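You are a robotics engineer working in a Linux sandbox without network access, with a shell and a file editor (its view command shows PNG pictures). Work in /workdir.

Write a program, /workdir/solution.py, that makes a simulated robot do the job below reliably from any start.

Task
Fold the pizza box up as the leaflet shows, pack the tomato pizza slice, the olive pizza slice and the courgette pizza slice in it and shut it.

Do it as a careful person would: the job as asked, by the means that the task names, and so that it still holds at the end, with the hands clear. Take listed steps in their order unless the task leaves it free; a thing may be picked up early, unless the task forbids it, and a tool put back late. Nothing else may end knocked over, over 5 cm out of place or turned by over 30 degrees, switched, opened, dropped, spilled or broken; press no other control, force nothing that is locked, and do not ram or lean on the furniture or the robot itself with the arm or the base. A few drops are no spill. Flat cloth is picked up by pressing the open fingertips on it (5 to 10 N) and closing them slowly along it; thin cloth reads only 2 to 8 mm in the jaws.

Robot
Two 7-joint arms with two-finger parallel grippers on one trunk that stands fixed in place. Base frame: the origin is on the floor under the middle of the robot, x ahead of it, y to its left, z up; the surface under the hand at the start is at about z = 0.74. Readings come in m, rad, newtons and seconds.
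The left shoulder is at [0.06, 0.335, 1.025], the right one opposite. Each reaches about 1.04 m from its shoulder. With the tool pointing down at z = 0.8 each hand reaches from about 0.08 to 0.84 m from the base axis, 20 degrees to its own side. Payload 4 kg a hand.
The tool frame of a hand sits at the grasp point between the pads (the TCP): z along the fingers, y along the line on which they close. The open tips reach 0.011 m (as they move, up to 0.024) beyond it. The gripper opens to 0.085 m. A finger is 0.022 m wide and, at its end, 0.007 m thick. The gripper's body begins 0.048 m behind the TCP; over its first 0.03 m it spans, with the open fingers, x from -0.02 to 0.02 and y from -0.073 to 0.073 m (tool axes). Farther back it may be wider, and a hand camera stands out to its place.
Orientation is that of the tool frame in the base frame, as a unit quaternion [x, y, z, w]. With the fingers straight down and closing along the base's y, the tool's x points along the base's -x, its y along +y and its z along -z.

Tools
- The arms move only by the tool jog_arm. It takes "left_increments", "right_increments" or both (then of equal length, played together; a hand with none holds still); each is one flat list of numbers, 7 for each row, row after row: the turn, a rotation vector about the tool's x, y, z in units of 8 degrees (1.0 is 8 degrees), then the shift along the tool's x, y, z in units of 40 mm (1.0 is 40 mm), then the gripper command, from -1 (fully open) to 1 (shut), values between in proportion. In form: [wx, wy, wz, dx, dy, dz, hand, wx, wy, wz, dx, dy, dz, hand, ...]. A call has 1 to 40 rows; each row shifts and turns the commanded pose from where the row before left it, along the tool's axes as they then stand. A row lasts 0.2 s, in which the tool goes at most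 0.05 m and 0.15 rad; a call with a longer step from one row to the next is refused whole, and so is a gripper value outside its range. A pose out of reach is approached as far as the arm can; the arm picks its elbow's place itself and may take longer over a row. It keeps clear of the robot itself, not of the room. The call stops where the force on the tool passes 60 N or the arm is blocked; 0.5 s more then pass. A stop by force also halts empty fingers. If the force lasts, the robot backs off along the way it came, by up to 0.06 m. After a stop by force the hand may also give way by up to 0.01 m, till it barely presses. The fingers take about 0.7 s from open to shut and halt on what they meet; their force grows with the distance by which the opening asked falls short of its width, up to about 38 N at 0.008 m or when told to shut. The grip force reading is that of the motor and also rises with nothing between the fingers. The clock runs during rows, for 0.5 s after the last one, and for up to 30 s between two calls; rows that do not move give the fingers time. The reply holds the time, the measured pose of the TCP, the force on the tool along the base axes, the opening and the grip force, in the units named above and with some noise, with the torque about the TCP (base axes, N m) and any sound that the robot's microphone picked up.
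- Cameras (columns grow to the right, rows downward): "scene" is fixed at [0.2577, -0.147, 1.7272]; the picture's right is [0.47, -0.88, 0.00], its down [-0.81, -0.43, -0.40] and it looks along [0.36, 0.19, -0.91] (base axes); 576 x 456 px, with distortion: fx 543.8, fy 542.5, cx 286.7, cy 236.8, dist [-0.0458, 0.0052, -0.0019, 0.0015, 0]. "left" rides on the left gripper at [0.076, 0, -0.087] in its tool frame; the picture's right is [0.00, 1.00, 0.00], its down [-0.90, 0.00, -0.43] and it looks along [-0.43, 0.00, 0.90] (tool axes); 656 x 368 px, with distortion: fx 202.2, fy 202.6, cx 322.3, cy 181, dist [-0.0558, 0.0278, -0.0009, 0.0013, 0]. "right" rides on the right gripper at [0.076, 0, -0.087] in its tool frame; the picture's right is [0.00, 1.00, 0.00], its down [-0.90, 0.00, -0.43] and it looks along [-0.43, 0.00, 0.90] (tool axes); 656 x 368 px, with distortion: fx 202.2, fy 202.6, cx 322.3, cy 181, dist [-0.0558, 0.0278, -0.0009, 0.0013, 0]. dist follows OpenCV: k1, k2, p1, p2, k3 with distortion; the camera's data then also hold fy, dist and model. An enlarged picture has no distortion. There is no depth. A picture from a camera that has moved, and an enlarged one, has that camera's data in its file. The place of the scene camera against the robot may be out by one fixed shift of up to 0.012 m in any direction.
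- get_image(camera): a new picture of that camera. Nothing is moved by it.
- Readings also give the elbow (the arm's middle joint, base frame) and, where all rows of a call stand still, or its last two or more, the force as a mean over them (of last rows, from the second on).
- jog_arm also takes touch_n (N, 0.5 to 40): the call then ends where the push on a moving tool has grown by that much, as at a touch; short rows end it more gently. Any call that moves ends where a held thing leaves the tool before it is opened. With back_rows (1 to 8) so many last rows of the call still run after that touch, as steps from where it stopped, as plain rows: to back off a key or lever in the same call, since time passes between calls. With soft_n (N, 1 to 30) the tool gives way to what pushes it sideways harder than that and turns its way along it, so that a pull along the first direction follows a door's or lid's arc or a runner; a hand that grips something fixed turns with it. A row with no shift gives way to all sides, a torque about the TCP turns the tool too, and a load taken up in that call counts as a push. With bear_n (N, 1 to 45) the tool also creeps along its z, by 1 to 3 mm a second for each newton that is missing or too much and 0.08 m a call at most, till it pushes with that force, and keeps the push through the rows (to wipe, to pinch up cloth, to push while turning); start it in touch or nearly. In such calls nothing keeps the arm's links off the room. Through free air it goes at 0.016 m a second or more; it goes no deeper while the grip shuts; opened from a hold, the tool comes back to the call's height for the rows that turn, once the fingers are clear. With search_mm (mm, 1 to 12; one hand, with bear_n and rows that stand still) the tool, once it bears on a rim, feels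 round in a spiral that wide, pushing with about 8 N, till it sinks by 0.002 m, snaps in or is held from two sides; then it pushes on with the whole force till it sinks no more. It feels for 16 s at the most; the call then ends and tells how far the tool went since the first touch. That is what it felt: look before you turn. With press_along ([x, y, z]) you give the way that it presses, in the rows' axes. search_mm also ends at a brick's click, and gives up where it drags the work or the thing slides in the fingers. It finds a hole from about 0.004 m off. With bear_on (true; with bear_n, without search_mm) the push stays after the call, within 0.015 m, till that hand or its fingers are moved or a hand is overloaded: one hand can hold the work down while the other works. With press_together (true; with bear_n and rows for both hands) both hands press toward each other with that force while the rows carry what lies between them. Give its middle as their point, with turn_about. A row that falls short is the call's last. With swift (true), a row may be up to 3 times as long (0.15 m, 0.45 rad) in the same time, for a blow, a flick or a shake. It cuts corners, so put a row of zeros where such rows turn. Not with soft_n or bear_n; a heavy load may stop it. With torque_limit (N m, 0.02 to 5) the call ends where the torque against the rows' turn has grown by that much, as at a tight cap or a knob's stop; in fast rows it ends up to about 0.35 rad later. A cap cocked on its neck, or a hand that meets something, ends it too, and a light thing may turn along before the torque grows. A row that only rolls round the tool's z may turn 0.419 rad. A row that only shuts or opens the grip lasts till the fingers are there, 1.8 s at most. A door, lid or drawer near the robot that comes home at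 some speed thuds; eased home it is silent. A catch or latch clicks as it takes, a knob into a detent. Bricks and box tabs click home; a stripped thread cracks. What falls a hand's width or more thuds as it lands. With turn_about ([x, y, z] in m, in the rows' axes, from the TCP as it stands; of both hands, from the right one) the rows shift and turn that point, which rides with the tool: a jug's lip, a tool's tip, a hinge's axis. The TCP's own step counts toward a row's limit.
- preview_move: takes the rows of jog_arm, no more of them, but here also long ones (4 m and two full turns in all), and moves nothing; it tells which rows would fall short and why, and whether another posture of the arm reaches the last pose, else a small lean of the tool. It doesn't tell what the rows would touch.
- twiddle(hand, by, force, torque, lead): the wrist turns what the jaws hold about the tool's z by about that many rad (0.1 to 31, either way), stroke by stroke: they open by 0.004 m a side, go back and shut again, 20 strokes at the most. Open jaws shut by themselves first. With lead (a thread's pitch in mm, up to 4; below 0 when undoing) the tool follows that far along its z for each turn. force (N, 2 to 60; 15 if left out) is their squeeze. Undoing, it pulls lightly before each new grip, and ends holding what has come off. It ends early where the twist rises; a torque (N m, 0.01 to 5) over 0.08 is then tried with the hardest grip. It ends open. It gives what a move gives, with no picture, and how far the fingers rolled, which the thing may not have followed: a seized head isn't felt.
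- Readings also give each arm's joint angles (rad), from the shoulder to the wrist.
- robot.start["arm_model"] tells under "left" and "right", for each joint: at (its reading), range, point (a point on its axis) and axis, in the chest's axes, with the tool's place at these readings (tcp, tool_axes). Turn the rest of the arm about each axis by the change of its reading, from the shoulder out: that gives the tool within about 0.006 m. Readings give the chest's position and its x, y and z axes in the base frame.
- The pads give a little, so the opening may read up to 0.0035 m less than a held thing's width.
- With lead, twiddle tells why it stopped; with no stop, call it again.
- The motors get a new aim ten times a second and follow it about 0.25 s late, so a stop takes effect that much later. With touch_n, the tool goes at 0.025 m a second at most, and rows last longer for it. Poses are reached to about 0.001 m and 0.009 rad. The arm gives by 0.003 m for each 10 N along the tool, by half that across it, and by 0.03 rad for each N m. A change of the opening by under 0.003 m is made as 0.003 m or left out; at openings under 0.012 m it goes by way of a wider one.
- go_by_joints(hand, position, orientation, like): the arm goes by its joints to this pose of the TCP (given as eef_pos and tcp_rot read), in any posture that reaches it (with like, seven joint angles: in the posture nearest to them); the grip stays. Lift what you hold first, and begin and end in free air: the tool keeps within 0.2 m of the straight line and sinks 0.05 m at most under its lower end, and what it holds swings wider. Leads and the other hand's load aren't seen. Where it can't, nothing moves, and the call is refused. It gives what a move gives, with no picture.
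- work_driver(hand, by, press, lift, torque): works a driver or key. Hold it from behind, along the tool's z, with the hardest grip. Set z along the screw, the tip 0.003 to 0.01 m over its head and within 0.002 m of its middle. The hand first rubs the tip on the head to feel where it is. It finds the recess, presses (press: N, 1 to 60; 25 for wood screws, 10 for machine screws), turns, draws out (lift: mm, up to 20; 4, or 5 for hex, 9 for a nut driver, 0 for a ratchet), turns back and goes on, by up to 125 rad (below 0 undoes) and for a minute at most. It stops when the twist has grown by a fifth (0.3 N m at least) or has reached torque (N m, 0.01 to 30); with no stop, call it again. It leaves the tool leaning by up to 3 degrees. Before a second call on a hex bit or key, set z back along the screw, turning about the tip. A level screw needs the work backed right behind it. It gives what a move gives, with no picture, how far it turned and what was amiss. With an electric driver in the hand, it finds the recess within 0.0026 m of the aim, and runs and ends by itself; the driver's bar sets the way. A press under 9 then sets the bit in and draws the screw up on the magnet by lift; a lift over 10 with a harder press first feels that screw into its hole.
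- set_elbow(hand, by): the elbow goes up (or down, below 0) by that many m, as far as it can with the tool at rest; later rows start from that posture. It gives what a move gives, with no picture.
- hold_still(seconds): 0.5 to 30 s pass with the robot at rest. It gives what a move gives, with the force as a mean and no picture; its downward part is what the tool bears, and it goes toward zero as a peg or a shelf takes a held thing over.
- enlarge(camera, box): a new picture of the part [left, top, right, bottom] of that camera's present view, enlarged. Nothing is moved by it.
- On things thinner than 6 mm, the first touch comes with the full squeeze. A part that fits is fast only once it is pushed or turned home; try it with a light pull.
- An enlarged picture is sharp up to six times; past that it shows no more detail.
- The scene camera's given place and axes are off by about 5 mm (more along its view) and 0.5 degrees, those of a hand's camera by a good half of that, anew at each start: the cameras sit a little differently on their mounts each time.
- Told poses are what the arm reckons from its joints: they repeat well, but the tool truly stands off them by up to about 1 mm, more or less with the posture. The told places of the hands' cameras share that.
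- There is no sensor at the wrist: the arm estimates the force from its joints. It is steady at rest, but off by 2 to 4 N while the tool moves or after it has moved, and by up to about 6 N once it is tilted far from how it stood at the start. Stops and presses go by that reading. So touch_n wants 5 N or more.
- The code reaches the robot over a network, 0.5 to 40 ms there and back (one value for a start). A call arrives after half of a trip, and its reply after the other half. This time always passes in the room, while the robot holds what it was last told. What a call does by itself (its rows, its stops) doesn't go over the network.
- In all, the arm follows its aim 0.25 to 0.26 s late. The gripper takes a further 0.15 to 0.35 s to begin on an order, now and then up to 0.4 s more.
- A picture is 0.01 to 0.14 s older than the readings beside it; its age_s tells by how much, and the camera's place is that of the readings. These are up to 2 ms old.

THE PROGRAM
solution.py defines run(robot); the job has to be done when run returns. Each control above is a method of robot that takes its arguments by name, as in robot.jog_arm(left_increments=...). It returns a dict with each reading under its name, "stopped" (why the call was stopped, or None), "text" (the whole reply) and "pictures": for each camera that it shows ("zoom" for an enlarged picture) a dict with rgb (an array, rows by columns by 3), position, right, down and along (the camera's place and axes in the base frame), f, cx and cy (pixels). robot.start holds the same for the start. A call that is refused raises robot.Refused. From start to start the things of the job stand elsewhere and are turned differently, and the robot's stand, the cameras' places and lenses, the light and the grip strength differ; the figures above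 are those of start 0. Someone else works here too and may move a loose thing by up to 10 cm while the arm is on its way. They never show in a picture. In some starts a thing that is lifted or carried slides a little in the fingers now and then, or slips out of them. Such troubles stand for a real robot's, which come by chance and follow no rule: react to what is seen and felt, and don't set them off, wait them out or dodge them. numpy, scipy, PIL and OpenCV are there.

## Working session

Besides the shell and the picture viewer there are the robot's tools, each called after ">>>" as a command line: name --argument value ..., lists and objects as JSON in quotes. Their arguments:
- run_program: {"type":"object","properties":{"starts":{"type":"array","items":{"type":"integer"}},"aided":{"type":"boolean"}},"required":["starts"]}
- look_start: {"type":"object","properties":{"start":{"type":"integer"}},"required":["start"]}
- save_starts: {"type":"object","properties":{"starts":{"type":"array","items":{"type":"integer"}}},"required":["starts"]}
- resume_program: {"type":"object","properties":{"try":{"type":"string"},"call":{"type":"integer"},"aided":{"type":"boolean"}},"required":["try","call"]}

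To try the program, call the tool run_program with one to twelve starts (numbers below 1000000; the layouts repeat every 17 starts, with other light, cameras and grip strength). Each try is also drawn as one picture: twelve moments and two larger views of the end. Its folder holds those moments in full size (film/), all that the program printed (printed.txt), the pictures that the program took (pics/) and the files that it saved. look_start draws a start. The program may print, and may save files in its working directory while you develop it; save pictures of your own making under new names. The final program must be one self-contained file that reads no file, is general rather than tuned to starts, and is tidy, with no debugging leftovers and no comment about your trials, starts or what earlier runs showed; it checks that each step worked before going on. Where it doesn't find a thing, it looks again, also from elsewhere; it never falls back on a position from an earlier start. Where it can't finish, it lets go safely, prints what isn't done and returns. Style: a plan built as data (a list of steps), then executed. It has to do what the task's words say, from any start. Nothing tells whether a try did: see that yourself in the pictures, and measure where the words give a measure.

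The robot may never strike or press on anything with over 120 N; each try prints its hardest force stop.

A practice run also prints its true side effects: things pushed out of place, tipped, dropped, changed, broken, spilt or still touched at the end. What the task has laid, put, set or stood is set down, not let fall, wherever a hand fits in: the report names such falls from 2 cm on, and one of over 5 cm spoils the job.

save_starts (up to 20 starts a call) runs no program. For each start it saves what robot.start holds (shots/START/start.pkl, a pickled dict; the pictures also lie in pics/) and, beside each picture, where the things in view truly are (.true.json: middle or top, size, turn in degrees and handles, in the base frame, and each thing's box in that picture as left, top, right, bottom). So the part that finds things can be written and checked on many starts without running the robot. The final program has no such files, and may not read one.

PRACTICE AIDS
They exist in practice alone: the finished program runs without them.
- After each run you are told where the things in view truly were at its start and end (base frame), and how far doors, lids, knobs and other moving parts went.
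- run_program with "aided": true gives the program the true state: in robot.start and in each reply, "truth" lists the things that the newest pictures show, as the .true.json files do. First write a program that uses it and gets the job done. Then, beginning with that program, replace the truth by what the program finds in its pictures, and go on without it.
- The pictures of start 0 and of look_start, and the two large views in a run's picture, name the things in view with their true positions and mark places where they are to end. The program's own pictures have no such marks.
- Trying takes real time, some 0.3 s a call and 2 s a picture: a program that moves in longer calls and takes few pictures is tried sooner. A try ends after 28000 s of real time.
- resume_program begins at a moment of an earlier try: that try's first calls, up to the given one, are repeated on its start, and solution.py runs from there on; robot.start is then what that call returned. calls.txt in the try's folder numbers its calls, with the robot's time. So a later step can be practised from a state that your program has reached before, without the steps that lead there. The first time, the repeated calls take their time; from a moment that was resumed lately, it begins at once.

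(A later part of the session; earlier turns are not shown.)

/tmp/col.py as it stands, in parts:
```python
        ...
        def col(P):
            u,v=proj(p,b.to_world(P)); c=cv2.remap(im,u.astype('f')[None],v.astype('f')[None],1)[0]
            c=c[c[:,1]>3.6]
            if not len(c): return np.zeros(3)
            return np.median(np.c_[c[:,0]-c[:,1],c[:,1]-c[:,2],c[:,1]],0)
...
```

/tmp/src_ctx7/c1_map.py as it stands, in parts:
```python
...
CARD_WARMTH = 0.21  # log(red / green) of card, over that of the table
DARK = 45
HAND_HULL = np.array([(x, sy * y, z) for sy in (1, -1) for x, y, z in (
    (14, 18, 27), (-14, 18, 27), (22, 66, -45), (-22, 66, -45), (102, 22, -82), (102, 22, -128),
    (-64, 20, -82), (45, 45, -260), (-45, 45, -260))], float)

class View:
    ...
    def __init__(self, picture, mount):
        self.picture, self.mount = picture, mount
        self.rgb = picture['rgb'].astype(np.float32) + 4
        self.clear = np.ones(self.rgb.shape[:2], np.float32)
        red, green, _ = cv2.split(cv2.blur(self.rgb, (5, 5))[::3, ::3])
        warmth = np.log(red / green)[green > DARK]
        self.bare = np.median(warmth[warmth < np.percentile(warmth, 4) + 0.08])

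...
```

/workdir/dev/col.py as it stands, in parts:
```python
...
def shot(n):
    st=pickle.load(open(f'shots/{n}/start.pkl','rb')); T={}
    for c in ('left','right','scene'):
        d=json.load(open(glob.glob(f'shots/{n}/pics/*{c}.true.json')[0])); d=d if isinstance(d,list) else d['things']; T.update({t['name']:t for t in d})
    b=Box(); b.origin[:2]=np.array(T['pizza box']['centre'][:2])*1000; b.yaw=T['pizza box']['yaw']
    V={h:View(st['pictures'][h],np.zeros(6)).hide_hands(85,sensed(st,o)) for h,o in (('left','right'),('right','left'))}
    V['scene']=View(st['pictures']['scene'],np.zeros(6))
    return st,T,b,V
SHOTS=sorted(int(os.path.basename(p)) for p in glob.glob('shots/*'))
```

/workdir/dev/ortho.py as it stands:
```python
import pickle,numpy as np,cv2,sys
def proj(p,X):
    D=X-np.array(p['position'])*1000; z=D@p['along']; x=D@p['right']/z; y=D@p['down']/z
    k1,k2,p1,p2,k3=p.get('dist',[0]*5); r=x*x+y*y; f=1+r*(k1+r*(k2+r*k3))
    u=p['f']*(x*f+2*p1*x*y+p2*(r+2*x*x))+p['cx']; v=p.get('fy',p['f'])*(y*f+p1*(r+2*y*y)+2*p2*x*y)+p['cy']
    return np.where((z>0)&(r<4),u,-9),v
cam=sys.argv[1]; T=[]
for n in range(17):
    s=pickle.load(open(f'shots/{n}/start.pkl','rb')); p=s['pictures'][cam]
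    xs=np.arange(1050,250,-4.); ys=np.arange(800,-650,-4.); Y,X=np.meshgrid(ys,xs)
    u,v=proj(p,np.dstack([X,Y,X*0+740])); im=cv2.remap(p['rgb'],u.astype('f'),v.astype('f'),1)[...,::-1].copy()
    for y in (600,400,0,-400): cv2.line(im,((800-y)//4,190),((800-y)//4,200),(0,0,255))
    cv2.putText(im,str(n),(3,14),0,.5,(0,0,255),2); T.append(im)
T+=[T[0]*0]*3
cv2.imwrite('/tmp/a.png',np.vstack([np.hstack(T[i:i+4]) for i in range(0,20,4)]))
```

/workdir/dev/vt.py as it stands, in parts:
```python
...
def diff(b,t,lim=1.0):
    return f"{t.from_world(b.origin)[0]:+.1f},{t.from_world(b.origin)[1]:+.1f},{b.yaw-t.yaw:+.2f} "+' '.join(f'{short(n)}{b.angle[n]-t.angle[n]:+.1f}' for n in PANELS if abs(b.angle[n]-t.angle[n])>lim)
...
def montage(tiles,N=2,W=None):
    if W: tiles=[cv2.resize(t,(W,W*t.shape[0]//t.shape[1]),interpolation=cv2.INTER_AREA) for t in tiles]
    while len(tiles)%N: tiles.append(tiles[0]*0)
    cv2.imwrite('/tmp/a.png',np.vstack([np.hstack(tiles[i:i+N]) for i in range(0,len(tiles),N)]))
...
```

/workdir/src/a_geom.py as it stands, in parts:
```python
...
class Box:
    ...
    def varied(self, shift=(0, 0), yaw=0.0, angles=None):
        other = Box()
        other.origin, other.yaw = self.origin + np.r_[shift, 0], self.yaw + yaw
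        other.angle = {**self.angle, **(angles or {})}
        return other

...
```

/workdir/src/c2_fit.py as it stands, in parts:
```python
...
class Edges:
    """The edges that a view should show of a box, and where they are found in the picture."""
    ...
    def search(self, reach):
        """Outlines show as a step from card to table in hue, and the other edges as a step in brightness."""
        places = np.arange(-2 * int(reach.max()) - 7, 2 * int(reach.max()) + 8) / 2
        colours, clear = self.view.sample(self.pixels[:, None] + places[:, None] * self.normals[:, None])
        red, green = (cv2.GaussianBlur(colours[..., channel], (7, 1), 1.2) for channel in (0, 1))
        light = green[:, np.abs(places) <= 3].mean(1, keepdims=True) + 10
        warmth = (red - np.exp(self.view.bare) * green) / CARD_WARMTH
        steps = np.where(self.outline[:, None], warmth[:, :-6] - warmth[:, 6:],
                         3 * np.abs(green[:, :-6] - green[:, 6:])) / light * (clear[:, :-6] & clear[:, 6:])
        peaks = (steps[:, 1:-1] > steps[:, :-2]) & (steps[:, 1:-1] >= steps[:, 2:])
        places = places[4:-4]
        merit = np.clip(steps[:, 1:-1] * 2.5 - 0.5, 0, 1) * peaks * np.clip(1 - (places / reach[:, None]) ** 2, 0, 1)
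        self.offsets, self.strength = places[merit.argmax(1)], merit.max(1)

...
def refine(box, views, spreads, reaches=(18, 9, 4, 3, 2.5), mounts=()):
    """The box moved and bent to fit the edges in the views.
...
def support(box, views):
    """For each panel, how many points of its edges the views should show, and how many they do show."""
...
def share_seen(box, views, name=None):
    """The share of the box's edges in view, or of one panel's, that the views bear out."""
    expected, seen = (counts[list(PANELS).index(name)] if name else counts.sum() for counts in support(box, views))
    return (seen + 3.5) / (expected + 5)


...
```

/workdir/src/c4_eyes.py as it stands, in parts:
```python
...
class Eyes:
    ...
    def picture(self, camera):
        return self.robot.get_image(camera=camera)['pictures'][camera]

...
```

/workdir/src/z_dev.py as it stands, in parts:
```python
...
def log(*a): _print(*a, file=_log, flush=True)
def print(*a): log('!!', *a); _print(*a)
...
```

```bash
cd /workdir; sed -n 400,766p src/d_steps.py
```

```text
class Grip(NamedTuple):
    """How the right hand stands round a slice: the slice's turn away from the box's y, and the hand's leans."""
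    heading: float
    leans: tuple

    def at(self, point, height, gap=60):
        """The hand's pose with the slice's underside at a height."""
        rot = turn(Z, self.heading) @ tool(270, *self.leans)
        clearance = 1.9 + np.abs(rot[2, :2]) @ (PAD_HALF_WIDTH, SLICE_WIDTH / 2)
        return tip_at((*point[:2], height + clearance), rot, SLICE_WIDTH - 5).opened(gap)

    def turned(self, heading):
        return self._replace(heading=heading)


def lie_of(job, piece):
    """A slice's centre in the box frame, and its turn away from the box's y."""
    return job.box.from_world(piece.centre), wrapped(piece.yaw - job.box.yaw - 90, 180)


def in_slot(job, piece, kind):
    (x, y, _), heading = lie_of(job, piece)
    return abs(x - 1.3 * SLOTS[kind]) < 19 and abs(y - 2) < 30 and abs(heading) < 14


def spot_slice(job, kind):
    """The slice to pack next: one that lies askew in the box, or else the loose one that is most like its kind."""
    eyes = job.eyes
    earlier = list(SLOTS)[:list(SLOTS).index(kind)]
    for piece in eyes.packed():
        if not any(in_slot(job, piece, other) for other in earlier):
            return piece
    for x, y in SEARCH_PLACES:
        if eyes.loose:
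            break
        with suppress(Halt):
            job.look_from('right', job.rig.from_world(tip_at((x, y, TABLE + 190), tool(270), 60)))
            eyes.loose = eyes.loose_in(eyes.view('right'))
    if not eyes.loose:
        raise Halt(f'the {kind} slice is not to be seen')
    return max(eyes.loose, key=lambda piece: piece.likeness[kind])


def hover_over_slice(job, kind):
    """Goes over the slice, and follows it until a look from there finds it below. Gives its centre and the grip."""
    rig, eyes, piece = job.rig, job.eyes, spot_slice(job, kind)

    def way(grip):
        return [grip.at(centre, 110), grip.at(centre, 10), grip.turned(grip.heading / 2).at(centre * 0.9, 40),
                grip.turned(0).at((SLOTS[kind], 2), 70)]

    def ease(grip):
        return min(rig.posture('right', way(grip))[0], 0.3) - abs(grip.heading) / 900 - GRIP_LEANS.index(grip.leans) / 12

    for look in range(4):
        centre, heading = lie_of(job, piece)
        grip = max((Grip(option, leans) for option in (heading, heading - np.copysign(180, heading))
                    for leans in GRIP_LEANS), key=ease)
        stand_by(job, 'right', *way(grip))
        view = eyes.view('right')
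        seen = find_slices(view, job.box) if eyes.inside(piece) else eyes.loose_in(view)
        if look == 0 and not eyes.inside(piece):
            piece = max(seen, key=lambda other: other.likeness[kind], default=piece)
        if not seen:
            break
        piece = min(seen, key=lambda other, place=piece.centre: np.linalg.norm(other.centre - place))
        now, turned = lie_of(job, piece)
        if np.linalg.norm(now - centre) < 20:
            eyes.loose = [other for other in seen if other is not piece and not eyes.inside(other)]
            return now, grip.turned(grip.heading + wrapped(turned - heading, 180))
    eyes.loose = []
    raise Halt(f'the {kind} slice is not where it was')


def outer_slices(job):
    """Where the slices beside the box's side walls lie across it."""
    places = [lie_of(job, piece)[0][0] for piece in job.eyes.packed()]
    return min(places, default=0), max(places, default=0)


def feels_slice(rig):
    """Whether the right fingers press on something. The force is slight, so several readings are averaged."""
    forces = []
    for _ in range(4):
        rig.wait(0.5)
        forces.append(rig.squeeze('right'))
    return np.mean(forces) > 0.6


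def squeeze_gently(rig):
    """Closes the fingers on a slice no more than it takes to hold it, since it dents. Gives their opening."""
    for pinch in (3.5, 4, 4.7):
        with suppress(Halt):
            rig.grip('right', SLICE_WIDTH - pinch)
        rig.wait(1)
        if feels_slice(rig):
            return SLICE_WIDTH - pinch
        release(rig)
    raise Halt('no slice is felt between the fingers')


def release(rig):
    with suppress(Halt):
        rig.grip('right', SLICE_WIDTH + 2)


def carry(job, *poses, **options):
    """Moves a slice. The robot stops when it feels the light grip change; if the slice is still there, it goes on."""
    for pose in poses:
        for stops_left in range(4, -1, -1):
            try:
                job.rig.move('right', pose, **options)
                break
            except Halt:
                if not (stops_left and job.rig.felt_slip()):
                    raise
                job.eyes.slip()


def set_down(job, pose):
    """Lowers a slice to a pose, or onto whatever it meets before."""
    with suppress(Halt):
        carry(job, pose, step=5, touch_n=8)


def pick_slice(job, kind):
    """Puts the open fingers round a slice. Gives its centre and the grip."""
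    rig = job.rig
    centre, grip = hover_over_slice(job, kind)
    rig.move('right', grip.at(centre, centre[2] + 45))
    if not job.eyes.still_lies(centre, grip.heading):
        job.eyes.loose = []
        raise Halt(f'the {kind} slice has been moved')
    gap = SLICE_WIDTH + (5 if over_base(centre) else 18)
    rig.move('right', grip.at(centre, centre[2] + 28, gap))
    rig.move('right', grip.at(centre, centre[2], gap), step=5, touch_n=8)
    return centre, grip


def pack_slice(job, kind):
    """Carries a slice low over the table to the box, over the front wall, and sets it down inside."""
    rig, eyes, x = job.rig, job.eyes, SLOTS[kind] or np.mean(outer_slices(job))
    centre, grip = pick_slice(job, kind)
    square, gap = grip.turned(0), squeeze_gently(rig)
    try:
        eyes.note_grip()
        carry(job, grip.at(centre, 28 if over_base(centre) else 40, gap), step=10)
        slid = eyes.slip()
        if not over_base(centre):
            clear_of_box = [grip.at((centre[0], -165), 40, gap)] if centre[1] > -165 else []
            carry(job, *clear_of_box, square.at((x, -165), 40, gap), step=20, swing=0.1)
            slid = eyes.slip()
            carry(job, square.at((x, -150 - slid), 66, gap), square.at((x, 2 - slid), 66, gap), step=25)
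        carry(job, square.at((x, 2 - slid), 28, gap), step=15, swing=0.1)
        set_down(job, square.at((x, 2 - eyes.slip()), CARD + 0.5, gap))
    except Halt:
        eyes.loose = []
        if feels_slice(rig):
            put_back(job, grip.at(centre, centre[2] + 0.5, gap))
        raise
    finally:
        release(rig)
    rig.move('right', rig.aimed('right').backed(60), step=15)
    rig.move('right', OVER_BOX)


def put_back(job, pose):
    """Returns a slice that is badly held to the pose at which it was picked up."""
    rig, now = job.rig, job.rig.aimed('right')
    height = 75 if (now.tip[1] > -140) != over_base(pose.tip) else now.tip[2]
    for next_pose in (now.raised(height - now.tip[2]), pose.raised(height - pose.tip[2])):
        with suppress(Halt):
            rig.move('right', next_pose, step=15, swing=0.1)
    with suppress(Halt):
        rig.move('right', pose, step=5, touch_n=8)


def make_room(job):
    """Opens the fingers between the two outer slices, which pushes them apart for the third."""
    rig, rot = job.rig, tool(270, SLICE_LEAN)
    between, middle = tip_at((np.mean(outer_slices(job)), 2, 8), rot), tip_at((0, 2, 8), rot)
    stand_by(job, 'right', OVER_BOX.opened(0), between)
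    rig.move('right', between.raised(60), between.raised(22))
    rig.move('right', between, step=5, touch_n=10)
    with suppress(Halt):
        rig.move('right', *[middle.opened(gap) for gap in arc(14, 46 + 3 * job.attempt, 9)])
        rig.wait(0.5)
    rig.grip('right', 32)
    rig.move('right', middle.opened(32).raised(60), OVER_BOX)


def shut_lid(job):
    """The left hand brings the lid down while the right one tucks its flap in behind the front wall."""
    rig, angle = job.rig, job.box.angle

    def backstop(y, z, gap=FULL_GAP):
        return edge_at((0, y, z), tool(90, 35), Y, gap)

    def on_flap(lid, flap, radius=31):
        sin_lid, cos_lid = sincos(90 + lid)
        sin, cos = sincos(90 + lid + flap)
        return edge_at((0, 81.5 + 152.9 * cos_lid + radius * cos + CARD / 2 * sin,
                        52.6 + 152.9 * sin_lid + radius * sin - CARD / 2 * cos),
                       tool(90, np.interp(flap, [45, 100], [30, 15])), Y)

    def astride(lid):
        """One finger of the open hand lies behind the back wall and the other on the lid."""
        sin, cos = sincos(lid)
        lean = np.degrees(np.arccos((2 * cos - 10.6 * sin - CARD / 2) / FULL_GAP)) - lid
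        return pad_at((0, 83.5, 42), tool(180, -lean), Y, FULL_GAP)

    def finger_on_lid(rot, gap):
        sin, cos = sincos(64)
        return pad_at((0, 81.5 - 62 * sin + CARD / 2 * cos, 52.6 + 62 * cos + CARD / 2 * sin), rot, -Y, gap)

    wall, lid = angle['back wall'], angle['lid']
    first = on_lid(0, wall, lid, 25)
    stand_by(job, 'right', backstop(-140, 120), backstop(-83, 25), on_flap(66, 60), on_flap(76, 104))
    stand_by(job, 'left', first.backed(170), first, on_lid(0, 90, 68, 55), astride(65), astride(92))
    job.confirm_place()
    rig.play({'right': [backstop(-105, 25), backstop(-83, 25)], 'left': [first.backed(60), first.backed(12)]}, step=20)
    rig.move('left', *[on_lid(0, wall + (90 - wall) * part, lid + (max(lid, 32) - lid) * part, 25)
                       for part in arc(0, 1, 0.2)],
             *[on_lid(0, 90, next_lid, 55) for next_lid in arc(min(max(lid, 35), 68), 68, 8)], step=12)
    rig.move('left', finger_on_lid(tool(270, -25), 0), finger_on_lid(astride(65).rot, 0))
    rig.move('left', *[finger_on_lid(astride(65).rot, gap) for gap in (*arc(5, FULL_GAP, 5), FULL_GAP, FULL_GAP)])
    rig.move('left', astride(65), step=5)

    rig.move('right', backstop(-150, 30), backstop(-160, 125, 0), on_flap(64, angle['flap'] - 28, 36), step=20)
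    rig.move('right', on_flap(64, angle['flap'] - 8), on_flap(65, angle['flap'] + 2),
             *[on_flap(66, flap) for flap in arc(angle['flap'] + 9, 104, 10)], step=6)
    down = arc(68, 76, 2)
    rig.play({'right': [on_flap(lid, 104) for lid in down], 'left': list(map(astride, down))}, step=12)
    rig.move('left', astride(80), step=3, swing=0.03)
    rig.move('right', on_flap(76, 102).moved((0, -35, 3)), step=5)
    rig.move('left', *map(astride, (84, 88, 91)), step=4, swing=0.03)
    rig.wait(7)
    rig.move('left', astride(91).moved((0, 8, 15)), step=4)
    rig.play({'left': [astride(91).moved((0, 60, 130))], 'right': [backstop(-170, 150, 0)]})


# ---------------------------------------------------------------- the plan

class Step(NamedTuple):
    """An action, the check that it has worked, and a looser check with which the job can still go on.

    `bends` holds the angles at which the panels that it folds should come to rest.
    """
    name: str
    action: Callable
    arguments: tuple
    bends: dict
    done: Callable
    passable: Callable = None


def folded(panel, low, high=180):
    return lambda job: low <= job.box.angle[panel] <= high


def packed(kind):
    return lambda job: any(in_slot(job, piece, kind) for piece in job.eyes.packed())


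def holds(count):
    return lambda job: len(job.eyes.packed()) >= count


def table_mapped(job):
    return job.eyes.table is not None


def well_placed(job):
    return job.eyes.table.best_place(job.box)[2] < 10


def strayed(job):
    """Whether the box has been pushed far from its place while it can still be slid back."""
    return table_mapped(job) and job.box.angle['lid'] < 5 and job.eyes.table.best_place(job.box)[2] > 60


def front_rolled(job):
    return job.box.locked


def front_locked(job):
    return front_rolled(job) and tabs_clicked(job)


def lid_clear(job):
    return job.box.angle['lid'] + job.box.angle['back wall'] >= 11


def lid_shut(job):
    return job.box.angle['lid'] + job.box.angle['back wall'] >= 173


def room_made(job):
    return np.ptp(outer_slices(job)) >= 103


def always(job):
    return True


SLIDE = Step('slide the box within easy reach', slide_box, (), {}, well_placed, always)
PLAN = [
    Step('find the blank', survey, (), {}, table_mapped),
    SLIDE,
    *[Step(f'fold the {side} side up', fold_side, (side,),
           {f'{side} side': 93, f'{side} front ear': -40, f'{side} back ear': -40},
           folded(f'{side} side', 87), folded(f'{side} side', 80))
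      for side in SIDES],
    *[Step(f'fold the {side} {end} ear in', fold_ear, (side, end), {f'{side} {end} ear': 88},
           folded(f'{side} {end} ear', 79), folded(f'{side} {end} ear', 65))
      for side, end in (('far', 'back'), ('near', 'back'), ('near', 'front'), ('far', 'front'))],
    *[Step(f'set the {side} side upright', true_side, (side,), {f'{side} side': 91},
           folded(f'{side} side', 88.5, 93.5), always)
      for side in SIDES],
    Step('crease the inner wall', crease_inner_wall, (), {'inner wall': 31}, folded('inner wall', 23)),
    Step('fold the front wall up, roll the inner wall over and lock it', lock_front, (), LOCKED,
         front_locked, front_rolled),
    SLIDE,
    *[Step(f'fold the {side} wing up', fold_wing, (side,), {f'{side} wing': 94},
           folded(f'{side} wing', 88), folded(f'{side} wing', 82))
      for side in SIDES],
    Step('fold the flap up', fold_flap, (), {'flap': 54}, folded('flap', 42)),
    Step('lift the lid off the table', lift_lid, (), {'lid': 15}, lid_clear),
    Step('fold the back wall up', raise_back, (), {'back wall': 43, 'lid': 18}, folded('back wall', 28)),
    Step('pack the tomato slice', pack_slice, ('tomato',), {}, packed('tomato'), holds(1)),
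    Step('pack the olive slice', pack_slice, ('olive',), {}, packed('olive'), holds(2)),
    Step('make room for the third slice', make_room, (), {}, room_made, always),
    Step('pack the courgette slice', pack_slice, ('courgette',), {}, packed('courgette'), holds(3)),
    Step('shut the lid', shut_lid, (), {'back wall': 88, 'lid': 93, 'flap': 87}, lid_shut),
]
TRIES = 3
HALTS = 5


def perform(job, step):
    """Acts and looks until the step's check holds. Tells whether the job can go on."""
    tries = halts = 0
    while not step.done(job):
        if tries == TRIES or halts == HALTS:
            return bool(step.passable and step.passable(job))
        try:
            job.attempt = tries
            step.action(job, *step.arguments)
            tries += 1
            if not job.eyes.look(step.bends):
                raise Halt('the box is not seen well enough from here')
        except Halt as halt:
            print(f'{step.name}: {halt}')
            halts += 1
            job.recover(step.bends)
            if step is not SLIDE and strayed(job):
                perform(job, SLIDE)
    return True


def run(robot):
    job = Job(robot)
    for index, step in enumerate(PLAN):
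        if not perform(job, step):
            print('Not done:', '; '.join(left.name for left in PLAN[index:]))
            break
    job.rig.let_go()
```

```bash
cd /workdir; cat dev/ev.py dev/vt.py dev/col.py; cat dev/sum.sh; cat dev/build.py
```

```text
"""vision regression: start shots + saved looks"""
exec(open('/workdir/dev/col.py').read())
from multiprocessing import Pool
def one_shot(n):
    st,T,b,V=shot(n); out=[]
    for h in ('left','right'):
        if support(b,[V[h]])[0].sum()<80: continue
        m=V[h].mount; f=refine(b,[V[h]],{},(9,4,3,2.5),[m]); out.append((round(float(share_seen(f,[V[h]])),2),n,h[0]))
        m[:]=0
    s,f=search_box(Box(),list(V.values()),range(-60,61,3))
    return out,(round(s,2),n,round(float(np.linalg.norm(f.origin-b.origin))),round(f.yaw-b.yaw))
def one_look(f):
    d=pickle.load(open(f,'rb')); t=mkbox(d['truth']); views=mkviews(d,d['mounts']); e=Eyes(None,None,mkbox(d['belief'])); e.views=lambda:views
    ok=e.look(d['bends']); o=t.from_world(e.box.origin)
    ang=[(abs(e.box.angle[k]-t.angle[k]),short(k)) for k in (d['bends'] or {}) if k not in LOCKED or not t.locked and t.angle[k]>0]
    ang=[a for a in ang if not(a[1].endswith('e') and len(d['bends'])>1)]
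    return f[5:-9],ok,float(share_seen(e.box,views)),np.hypot(*o[:2]),abs(e.box.yaw-t.yaw),max(ang,default=(0,''))
if __name__=='__main__':
    cv2.setNumThreads(1)
    with Pool(os.cpu_count()) as p:
        if 's' in sys.argv[1]:
            R=p.map(one_shot,SHOTS); S=sorted(x for r in R for x in r[0]); print('share',np.percentile([s[0] for s in S],[0,10,50,90]).round(2).tolist(),S[:8])
            B=sorted(r[1] for r in R); print('search',B[:4],'worst',sorted(B,key=lambda x:-x[2])[:3])
        if 'l' in sys.argv[1]:
            F=[f for g in sys.argv[2:] or ['059*','063_start2[1457]','063_start45'] for f in sorted(glob.glob(f'runs/{g}/v*_look.pkl'))]
            R=p.map(one_look,F); P=lambda v:np.percentile(v,[50,90,99,100]).round(2).tolist()
            print(len(R),'lost',[r[0] for r in R if not r[1]],'\nshare',np.percentile([r[2] for r in R],[0,5,50]).round(2).tolist(),'pos',P([r[3] for r in R]),'yaw',P([r[4] for r in R]),'ang',P([r[5][0] for r in R if r[5][1]]))
            print([(r[0],round(r[5][0],1),r[5][1]) for r in sorted(R,key=lambda r:-r[5][0])[:5]],[(r[0],round(r[3],1)) for r in sorted(R,key=lambda r:-r[3])[:4]])
import sys,glob,pickle,os,numpy as np,cv2,time
os.chdir('/workdir')
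exec('\n'.join(open(f).read() for f in sorted(glob.glob('src/[a-d]*.py'))))
np.set_printoptions(precision=1,suppress=True,linewidth=220)
def files(run): return sorted(glob.glob(f'runs/{run}/v*.pkl'))
def load(run,n): return pickle.load(open(glob.glob(f'runs/{run}/v{n}*.pkl')[0],'rb'))
def mkbox(v):
    b=Box(); b.origin=v['origin'].copy(); b.yaw=v['yaw']; b.angle=dict(v['angle']); return b
def sensed(r,h): return Pose(np.array(r[f'{h}_eef_pos'])*1000,Rotation.from_quat(r[f'{h}_tcp_rot']).as_matrix(),r[f'{h}_opening']*1000)
def mkviews(d,mounts):
    r=d['reading']
    return [View(d['pictures'][h],mounts[h]).hide_hands(sensed(r,h).gap,sensed(r,o)) for h,o in (('left','right'),('right','left')) if h in d['pictures']]
def short(n): return ''.join(w[0] for w in n.split()) if n not in ('flap','far wing') else n[:2]+n[-1]
def diff(b,t,lim=1.0):
    return f"{t.from_world(b.origin)[0]:+.1f},{t.from_world(b.origin)[1]:+.1f},{b.yaw-t.yaw:+.2f} "+' '.join(f'{short(n)}{b.angle[n]-t.angle[n]:+.1f}' for n in PANELS if abs(b.angle[n]-t.angle[n])>lim)
def show(box,view,s=1,reach=2.5):
    im=view.picture['rgb'][...,::-1].copy(); im[view.clear<.5]=im[view.clear<.5]*.6+(70,0,0)
    im=cv2.resize(im,None,fx=s,fy=s,interpolation=cv2.INTER_CUBIC); e=Edges(box,view,reach)
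    for p,n,o,st,ol in zip(e.pixels,e.normals,e.offsets,e.strength,e.outline):
        q=tuple(np.int32(((p+.5)*s-.5)*16)); 
        cv2.circle(im,q,16,(0,0,255) if st<.3 else (0,255,0) if ol else (255,255,0),-1,cv2.LINE_AA,4)
    return im
def montage(tiles,N=2,W=None):
    if W: tiles=[cv2.resize(t,(W,W*t.shape[0]//t.shape[1]),interpolation=cv2.INTER_AREA) for t in tiles]
    while len(tiles)%N: tiles.append(tiles[0]*0)
    cv2.imwrite('/tmp/a.png',np.vstack([np.hstack(tiles[i:i+N]) for i in range(0,len(tiles),N)]))
def calib(run):
    mounts={h:np.zeros(6) for h in HANDS}; ds=[pickle.load(open(f,'rb')) for f in files(run) if 'survey' in f][:2]
    t=mkbox(ds[0]['truth']); views=[v for d in ds for v in mkviews(d,mounts)]
    b=refine(t.varied((4,-5),2),views,{},mounts=list(mounts.values()))
    return mounts,b,t,views
exec(open('/workdir/dev/vt.py').read())
import json
def shot(n):
    st=pickle.load(open(f'shots/{n}/start.pkl','rb')); T={}
    for c in ('left','right','scene'):
        d=json.load(open(glob.glob(f'shots/{n}/pics/*{c}.true.json')[0])); d=d if isinstance(d,list) else d['things']; T.update({t['name']:t for t in d})
    b=Box(); b.origin[:2]=np.array(T['pizza box']['centre'][:2])*1000; b.yaw=T['pizza box']['yaw']
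    V={h:View(st['pictures'][h],np.zeros(6)).hide_hands(85,sensed(st,o)) for h,o in (('left','right'),('right','left'))}
    V['scene']=View(st['pictures']['scene'],np.zeros(6))
    return st,T,b,V
SHOTS=sorted(int(os.path.basename(p)) for p in glob.glob('shots/*'))
# sum.sh RUNGLOB : short summary
cd /workdir; for d in runs/$1*; do echo "#### $d"; python3 - $d <<'P'
import sys,re
L=open(sys.argv[1]+'/log.txt').read().split('\n'); o=''; lo=9; err=[0,0,0]
for l in L:
    if l.startswith('=='): o+=' ['+l.split()[1]+']'
    elif l.startswith('!!') or 'Error' in l: o+='\n'+l[:170]+'\n'
    elif l.startswith('CALIB'): o+=l[:l.index('{')][:140]+'\n'
    elif ' LOOK' in l:
        if 'LOST' in l: o+=' LOST'
        else:
            lo=min(lo,float(re.search(r'\d+:(\S+) moved',l)[1])); m=[float(x) for x in re.search(r'moved (\S+)',l)[1].split(',')]
            if max(map(abs,m))>8: o+=' mv%.0f,%.0f,%.0f'%tuple(m)
            e=re.search(r'ERR (\S+)',l)
            if e: err=[max(a,abs(float(b))) for a,b in zip(err,e[1].split(','))]
            o+=''.join(' %s=%.0f'%(a,float(b)) for a,b in re.findall(r'(\w+)=([-\d.]+)\(',l) if not(a.endswith('e') and float(b)<0)) or '.'
    elif 'HEARD' in l: o+=' '+re.search(r'HEARD ([^|]*)',l)[1].strip()
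    elif l.startswith('  LOW'): o+=' L'+l.split()[1][1:]
    elif 'HELD' in l: w=l.split(); o+=' H'+w[1][1:]+('' if abs(int(w[-2]))<3 else '/'+w[-2])
print(o,'\nmin share',lo,'max err',err)
P
done
"""build.py aided|watch|final [last=N] [from=RUN:STEP] [zoom=0]"""
import sys,glob,pickle,base64,zlib,os
os.chdir('/workdir')
mode=sys.argv[1]; o=dict(a.split('=') for a in sys.argv[2:])
parts=[open(f).read().rstrip('\n') for f in sorted(glob.glob('src/[a-d]*.py'))]
s='\n\n\n'.join(parts)+'\n'
if mode!='final':
    s+=f"\nMODE={mode!r}; LAST={o.get('last',99)}; ZOOM={o.get('zoom',1)}; ONCE={o.get('once',0)}; SPLIT={ {k[:-1]:int(k[-1]) for k in o.get('split','').split(',') if k} }; RESUME=None\n"
    if 'from' in o:
        r,i=o['from'].split(':'); d=glob.glob(f'runs/{r}*')[0]; b=open(f'{d}/state{int(i):02d}.pkl','rb').read()
        s+=f"import pickle,zlib,base64\nRESUME=pickle.loads(zlib.decompress(base64.b64decode({base64.b64encode(zlib.compress(b))!r})))\n"
        print('resume',os.path.basename(d),'call',pickle.loads(b)['n'])
    s+=open('src/z_dev.py').read()
open('solution.py','w').write(s); compile(s,'solution.py','exec')
```

```bash
cd /workdir; cp -r src /tmp/src_ctx8; cat > /tmp/b1.py <<'E'
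exec(open('/workdir/dev/col.py').read())
tiles=[]
for n in (1023,1025,1033,1017):
    st,T,b,V=shot(n)
    for h in ('left','right'):
        tiles.append(V[h].picture['rgb'][...,::-1].copy())
montage(tiles,2,560)
E
python3 /tmp/b1.py; cat src/z_dev.py | head -120
```

```text
# ================================================================ dev hooks
import pickle as _pk, sys as _sys, time as _time, base64 as _b64, traceback as _tb
_log = open('log.txt', 'a')
_print = print
def log(*a): _print(*a, file=_log, flush=True)
def print(*a): log('!!', *a); _print(*a)
def _f(v): return ','.join(f'{x:.0f}' for x in v)
TRUE_NAMES = {n: 'pizza box ' + n.replace('near', 'left').replace('far', 'right').replace('wing', 'lid wing').replace('flap', 'lid flap') for n in PANELS}
def _short(n): return ''.join(w[0] for w in n.split()) if n not in ('flap', 'far wing') else n[:2] + n[-1]


class Proxy:
    def __init__(s, robot):
        s.r, s.Refused, s.start, s.n, s.T, s.now = robot, robot.Refused, dict(robot.start), 0, {}, {}
        s.shown, s.pics, s.last = {}, 0, robot.start
        s.note(robot.start)
    def note(s, r):
        if r.get('truth') is not None:
            s.now = {t['name']: t for t in r['truth']}; s.T.update(s.now)
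    def __getattr__(s, name):
        def f(**k):
            s.n += 1
            r = getattr(s.r, name)(**k); s.note(r)
            if 'left_eef_pos' in r: s.last = r
            return r
        return f
    def truth(s):
        b = Box(); t = s.T.get('pizza box')
        if not t: return None
        b.origin[:2] = np.array(t['centre'][:2]) * 1000; b.yaw = t['yaw']
        pv = {'left side': (-91.5, 0), 'right side': (91.5, 0), 'front wall': (0, -81.5), 'back wall': (0, 81.5)}
        A, Q = [(0, 0)], [b.origin[:2].copy()]
        for k, v in pv.items():
            if 'pizza box ' + k in s.now: A.append(v); Q.append(np.array(s.now['pizza box ' + k]['pivot'][:2]) * 1000)
        if len(A) > 3:
            A = np.array(A) @ [1, 1j]; Q = np.array(Q) @ [1, 1j]; z = np.vdot(A - A.mean(), Q - Q.mean()); z /= abs(z); c = Q.mean() - z * A.mean()
            b.origin[:2] = c.real, c.imag; b.yaw = float(np.degrees(np.angle(z)))
        for n in PANELS:
            if TRUE_NAMES[n] in s.T: b.angle[n] = s.T[TRUE_NAMES[n]]['now']
        return b
    def changes(s):
        b = s.truth()
        if b is None: return ''
        d = {_short(n): round(a) for n, a in b.angle.items()}; d['@'] = f'{_f(b.origin[:2])},{b.yaw:.0f}'
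        if s.T['pizza box']['tilt']: d['@'] += f"t{s.T['pizza box']['tilt']}"
        for k in ('tomato', 'olive', 'courgette'):
            t = s.T.get(k + ' pizza slice')
            if t: d[k[:3]] = f"{_f(np.array(t['centre']) * 1000)},{t['yaw']:.0f},{t['tilt']}"
        o = ' '.join(f'{k}={v}' for k, v in d.items() if s.shown.get(k, 0) != v); s.shown.update(d); return o


_call = Rig.call
def _logged(self, control, **k):
    fr, where = _sys._getframe(1), []
    while fr and fr.f_code.co_name != '_perform':
        if 'self' not in fr.f_locals and fr.f_code.co_name not in ('perform', 'stand_by', 'roll'): where.append(f'{fr.f_code.co_name[:9]}:{fr.f_lineno}')
        fr = fr.f_back
    aim = dict(self.aim)
    try:
        _call(self, control, **k)
    finally:
        r = self.reading; o = f"{self.robot.n} {r['clock']:.0f}s {where[0] if where else ''}{'' if control == 'jog_arm' else ' ' + control[:4]}"
        for h in HANDS:
            F = self.box.axes.T @ r[f'{h}_ft_force']; e = self.box.axes.T @ (self.sensed(h).tcp - aim[h].tcp)
            if f'{h}_increments' in k or k.get('hand') == h or (control == 'hold_still' and h == 'right' and r['right_opening'] > .02):
                o += f' {h[0].upper()}'
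                if control == 'jog_arm' and (np.linalg.norm(e) > 1.5 or np.linalg.norm(F) > 4): o += f' e{_f(e)} F{_f(F)}'
                q = np.array(r[f'{h}_joint angles']); m = np.minimum(q - self.arms[h].low, self.arms[h].high - q)
                if m.min() < .12: o += f' q{m.argmin() + 1}!{m.min():.2f}'
                if r[f'{h}_finger_force'] > .5 and r[f'{h}_opening'] > .002: o += f" o{r[f'{h}_opening'] * 1000:.1f}/{r[f'{h}_finger_force']}"
        if r.get('heard'): o += f" HEARD {r['heard']}"
        log(o, '|', self.robot.changes())
        _pk.dump((self.robot.n, where, {a: b for a, b in r.items() if a not in ('pictures', 'text', 'truth', 'arm_model')}, {h: tuple(p) for h, p in aim.items()}, self.robot.now), open('data.pkl', 'ab'))
Rig.call = _logged
_move = Rig.move
def _split(self, hand, *poses, **options):
    if _sys._getframe(1).f_code.co_name in SPLIT:
        for i in range(0, len(poses), SPLIT[_sys._getframe(1).f_code.co_name]): _move(self, hand, *poses[i:i + SPLIT[_sys._getframe(1).f_code.co_name]], **options)
    else: _move(self, hand, *poses, **options)
Rig.move = _split


def _diff(b, t, lim=2.0):
    if t is None: return ''
    o = t.from_world(b.origin)
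    return f'ERR {o[0]:+.1f},{o[1]:+.1f},{b.yaw - t.yaw:+.1f} ' + ' '.join(f'{_short(n)}{b.angle[n] - t.angle[n]:+.0f}' for n in PANELS if abs(b.angle[n] - t.angle[n]) > lim)


_view, _look, _calibrate, _find_blank, _find_slices = Eyes.view, Eyes.look, Eyes.calibrate, Eyes.find_blank, find_slices
_PICS, _EYES = {}, []
def _save(s, tag, before, **more):
    robot = s.robot; t = robot.truth()
    _pk.dump(dict(tag=tag, n=robot.n, pictures=dict(_PICS), reading={k: v for k, v in s.rig.reading.items() if k not in ('pictures', 'text', 'truth', 'arm_model')},
                  truth=t and vars(t), belief=vars(before), after=vars(s.box), mounts=s.mounts, things=dict(robot.T), now=list(robot.now), **more), open(f'v{robot.n:03d}_{tag}.pkl', 'wb'))
    _PICS.clear()
def _view2(s, hand):
    v = _view(s, hand); _PICS[hand] = v.picture; _EYES[:] = [s]
    by = _sys._getframe(1).f_code.co_name
    if by in ('hover_over_slice', 'spot_slice'): _save(s, 'slice', s.box)
    if by == 'still_lies':
        L = _sys._getframe(1).f_locals; _save(s, 'low', s.box, centre=L['centre'], heading=L['heading'])
        sc, _, pts = match_sauce(v, L['sauce'], 76, 2, [s.box.yaw + 90 + L['heading']]); b = np.unravel_index(sc.argmax(), sc.shape)
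        log('  LOW', f"{sc[np.linalg.norm(pts - L['sauce'], axis=2) < 6].max():.2f} best {sc.max():.2f} at", _f((pts[b] - L['sauce']) @ turn(Z, s.box.yaw + L['heading'])))
    if by == 'note_grip': _save(s, 'grip', s.box)
    if by == 'slip':
        _save(s, 'held', s.box); h = s.rig.sensed('right')
        R = [cv2.minMaxLoc(cv2.matchTemplate(toppings(v, h, d, (62, 20)), s.gripped, cv2.TM_CCOEFF_NORMED)) for d in (0, 6, 18, 26, 40, 60)]
        log('  HELD', *[f'{r[1]:.2f}' for r in R], R[0][3][1] - 22, R[0][3][0] - 6)
    return v
_views = Eyes.views
def _views2(s):
    v = _views(s)
    by = _sys._getframe(1).f_code.co_name
    if by in ('survey', 'find_blank'): _save(s, by, s.box)
    return v
def _look2(s, bends=None):
    before, t0 = s.box.varied(), _time.process_time()
    ok = _look(s, bends); t0 = _time.process_time() - t0
```

View /tmp/a.png

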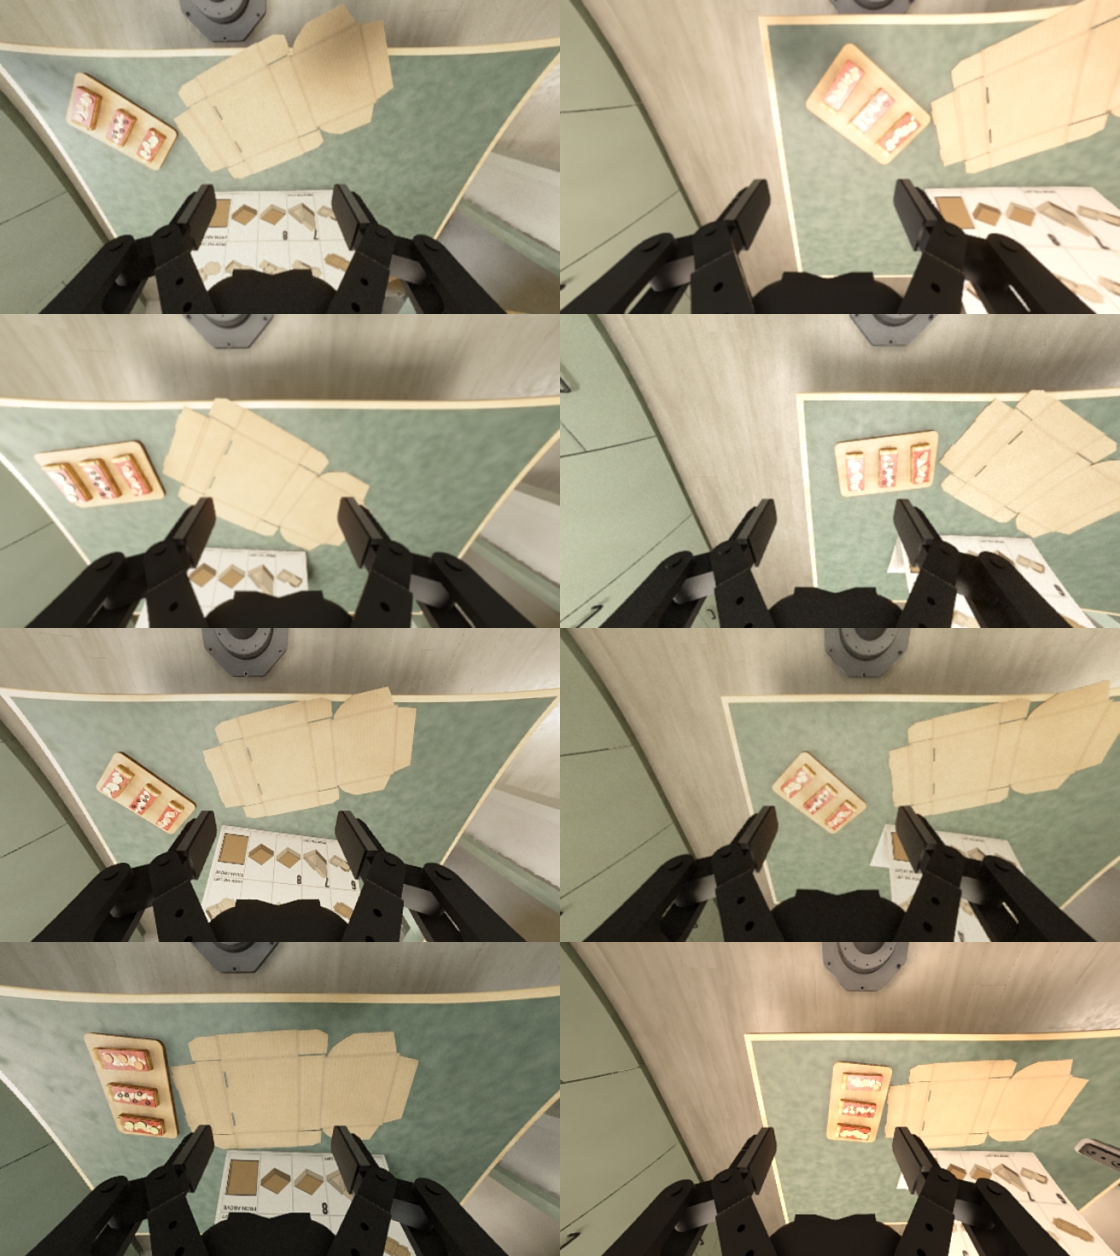

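```bash
cd /workdir; cat > /tmp/b2.py <<'E'
exec(open('/workdir/dev/col.py').read())
from scipy.optimize import least_squares
# collect card / table colour pairs just either side of outline edges
D=[]
for n in SHOTS:
    st,T,b,V=shot(n)
    for h in ('left','right'):
        v=V[h]
        if support(b,[v])[0].sum()<80: continue
        f=refine(b,[v],{},(9,4,3,2.5),[v.mount]); e=Edges(f,v,2.5)
        raw=cv2.blur(v.picture['rgb'].astype(np.float32),(3,3))
        a=cv2.remap(raw,np.float32(e.pixels-5*e.normals)[None],None,1)[0]; c=cv2.remap(raw,np.float32(e.pixels+5*e.normals)[None],None,1)[0]
        ok=(np.log((c[:,0]+4)/(c[:,1]+4))<v.bare+0.05)&(c[:,1]>45)&(a[:,1]>c[:,1])
        D+= [(n,h=='left',*x,*y) for x,y in zip(a[ok][::3],c[ok][::3])]
D=np.array(D); np.save('/tmp/pairs.npy',D); print(D.shape)
K=np.array([0,40,80,120,160,190,215,235,247,255.])
def lut(p):
    v=np.arange(256.); s=np.interp(v,K,np.r_[1,p]); L=np.cumsum(s/(v+4)); return L-L[120]
def feats(p):
    L=lut(p); g=lambda x:np.interp(x,np.arange(256),L)
    a,c=g(D[:,2:5]),g(D[:,5:8]); return a-c
def res(p):
    d=feats(p); m=np.median(d,0)
    return np.r_[(d[:,0]-d[:,1]-0.21)/0.03,(d[:,1]-d[:,2]-np.median(d[:,1]-d[:,2]))/0.04,(d[:,1]-m[1])/0.12,np.diff(np.log(p),2)*30]
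r=least_squares(res,np.ones(9),loss='soft_l1',bounds=(.3,8)); np.set_printoptions(precision=2); print(r.x)
for p in (np.ones(9),r.x):
    d=feats(p); w=(d[:,0]-d[:,1])/0.21
    print('all',np.percentile(w,[1,10,50,90,99]),'lum',np.percentile(d[:,1],[1,10,50,90,99]),'gb',np.percentile(d[:,1]-d[:,2],[1,10,50,90,99]))
    for lo,hi in ((0,110),(110,150),(150,185),(185,205),(205,220),(220,235),(235,256)):
        k=(D[:,3]>=lo)&(D[:,3]<hi); print(lo,k.sum(),np.percentile(w[k],[1,10,50,90,99]),np.percentile(d[k,1],[10,50,90]),np.percentile(d[k,1]-d[k,2],[10,50,90]))
L=np.exp(lut(r.x))*124; print(K,L[K.astype(int)])
E
OMP_NUM_THREADS=1 python3 /tmp/b2.py
```

```text
(6750, 8)
[0.51 0.65 0.83 0.98 1.17 1.36 1.54 1.9  2.37]
all [0.39 0.63 0.9  1.1  1.35] lum [0.14 0.2  0.29 0.38 0.47] gb [0.01 0.06 0.1  0.12 0.15]
0 38 [1.12 1.27 1.42 1.54 1.7 ] [0.31 0.4  0.55] [0.09 0.15 0.19]
110 557 [0.76 0.86 1.1  1.31 1.48] [0.24 0.35 0.44] [0.09 0.11 0.14]
150 2539 [0.64 0.82 0.97 1.11 1.22] [0.22 0.31 0.38] [0.08 0.1  0.13]
185 2184 [0.49 0.65 0.87 1.02 1.14] [0.19 0.28 0.36] [0.06 0.09 0.12]
205 1018 [0.42 0.52 0.76 0.96 1.11] [0.18 0.26 0.35] [0.04 0.08 0.1 ]
220 334 [0.29 0.42 0.63 0.96 1.06] [0.18 0.26 0.34] [0.03 0.06 0.1 ]
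235 80 [0.14 0.18 0.44 0.58 0.61] [0.19 0.24 0.3 ] [0.   0.03 0.08]
all [0.56 0.78 0.97 1.13 1.33] lum [0.15 0.21 0.29 0.36 0.45] gb [0.06 0.09 0.12 0.14 0.16]
0 38 [0.81 0.9  0.99 1.07 1.1 ] [0.21 0.26 0.34] [0.09 0.12 0.13]
110 557 [0.69 0.77 0.93 1.06 1.13] [0.21 0.28 0.35] [0.1  0.11 0.13]
150 2539 [0.7  0.86 0.98 1.1  1.19] [0.21 0.29 0.35] [0.1  0.12 0.14]
185 2184 [0.58 0.77 0.98 1.15 1.28] [0.21 0.3  0.37] [0.09 0.12 0.14]
205 1018 [0.54 0.66 0.92 1.21 1.52] [0.21 0.3  0.38] [0.08 0.12 0.15]
220 334 [0.51 0.69 0.91 1.31 1.38] [0.23 0.32 0.4 ] [0.08 0.12 0.16]
235 80 [0.38 0.43 0.73 0.9  0.94] [0.26 0.33 0.39] [0.07 0.1  0.15]
[  0.  40.  80. 120. 160. 190. 215. 235. 247. 255.] [  9.55  64.48  93.17 124.   159.47 190.93 222.58 252.7  275.03 294.27]
```

```bash
cd /workdir; python3 - <<'E'
import re
p='src/c1_map.py'; s=open(p).read()
s=s.replace("""DARK = 45
""","""DARK = 45
# Cameras flatten what is bright, which would make card look grey there. This table of levels undoes that.
LEVELS = np.float32(np.interp(range(256), [0, 160, 190, 215, 235, 247, 255], [4, 164, 196, 229, 260, 283, 303]))
""")
s=s.replace("self.rgb = picture['rgb'].astype(np.float32) + 4","self.rgb = LEVELS[picture['rgb']]")
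open(p,'w').write(s)
E
cat > /tmp/b3.py <<'E'
exec(open('/workdir/dev/col.py').read())
from multiprocessing import Pool
def one(n):
    st,T,b,V=shot(n); out=[]
    for h in ('left','right'):
        v=V[h]
        if support(b,[v])[0].sum()<80: continue
        f=refine(b,[v],{},(9,4,3,2.5),[v.mount]); 
        out.append((round(float(share_seen(f,[v])),2),round(float(share_seen(f.varied((12,12)),[v])),2),n,h[0]))
    return out
if __name__=='__main__':
    cv2.setNumThreads(1)
    with Pool(os.cpu_count()) as p: S=sorted(x for r in p.map(one,SHOTS) for x in r)
    print(np.percentile([s[0] for s in S],[0,10,50]).round(2).tolist(),'false',np.percentile([s[1] for s in S],[50,90,100]).round(2).tolist(),S[:8])
E
OMP_NUM_THREADS=1 python3 /tmp/b3.py; sed -i 's/steps\[:, 1:-1\] \* 2.5 - 0.5/steps[:, 1:-1] * 3.3 - 0.6/' src/c2_fit.py;  OMP_NUM_THREADS=1 python3 /tmp/b3.py; nproc
```

```text
[0.65, 0.83, 0.96] false [0.04, 0.06, 0.39] [(0.65, 0.04, 4, 'r'), (0.68, 0.03, 1023, 'l'), (0.78, 0.03, 1013, 'l'), (0.78, 0.04, 1026, 'r'), (0.79, 0.04, 1038, 'l'), (0.8, 0.03, 1033, 'r'), (0.8, 0.24, 1025, 'l'), (0.81, 0.03, 1030, 'l')]
[0.79, 0.87, 0.97] false [0.04, 0.06, 0.4] [(0.79, 0.04, 1013, 'l'), (0.81, 0.04, 1026, 'r'), (0.83, 0.03, 6, 'r'), (0.83, 0.04, 1023, 'l'), (0.83, 0.05, 2, 'r'), (0.84, 0.03, 1009, 'r'), (0.84, 0.04, 1030, 'l'), (0.84, 0.05, 4, 'r')]
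2
```

```bash
cd /workdir; time OMP_NUM_THREADS=1 python3 dev/ev.py sl; ls dev; ls runs | tail -20
```

```text
share [0.79, 0.87, 0.97, 0.98] [(0.79, 1013, 'l'), (0.81, 1026, 'r'), (0.83, 2, 'r'), (0.83, 6, 'r'), (0.83, 1023, 'l'), (0.84, 4, 'r'), (0.84, 1009, 'r'), (0.84, 1030, 'l')]
search [(0.37, 1, 11, 2), (0.37, 1030, 7, -2), (0.41, 1023, 6, -1), (0.44, 1004, 9, -1)] worst [(0.52, 1006, 19, -1), (0.47, 1026, 18, 1), (0.54, 1027, 15, 1)]
299 lost [] 
share [0.61, 0.73, 0.86] pos [1.08, 2.12, 3.15, 5.67] yaw [0.15, 0.41, 0.92, 1.01] ang [0.9, 2.31, 5.04, 30.38]
[('059_start29/v358', np.float64(30.4), 'flp'), ('059_start29/v243', np.float64(5.2), 'l'), ('063_start21/v256', np.float64(4.3), 'l'), ('063_start25/v247', np.float64(3.5), 'l'), ('059_start20/v256', np.float64(3.3), 'l')] [('059_start22/v238', np.float64(5.7)), ('063_start24/v311', np.float64(3.3)), ('063_start24/v338', np.float64(3.2)), ('063_start45/v320', np.float64(3.1))]
build.py
col.py
dd.py
e1.py
e10.py
e11.py
e12.py
e13.py
e14.py
e15.py
e16.py
e17.py
e18.py
e19.py
e2.py
e20.py
e21.py
e22.py
e23.py
e24.py
e25.py
e26.py
e27.py
e28.py
e29.py
e3.py
e30.py
e31.py
e32.py
e33.py
e34.py
e35.py
e4.py
e5.py
e6.py
e7.py
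e8.py
e9.py
ev.py
g1.py
g2.py
g3.py
kin.py
l.py
lg.sh
lib0.py
m.py
mk.sh
mock.py
ortho.py
ortho_raw.png
ov.py
prim.py
replay.py
slice_data.pkl
sum.sh
v.py
vt.py
061_start7
061_start8
062_start0
062_start1
062_start11
062_start13
062_start14
062_start2
062_start3
062_start4
062_start5
062_start7
062_start8
062_start9
063_start21
063_start23
063_start24
063_start25
063_start27
063_start45
real	1m45.212s
user	3m1.136s
sys	0m2.137s
```

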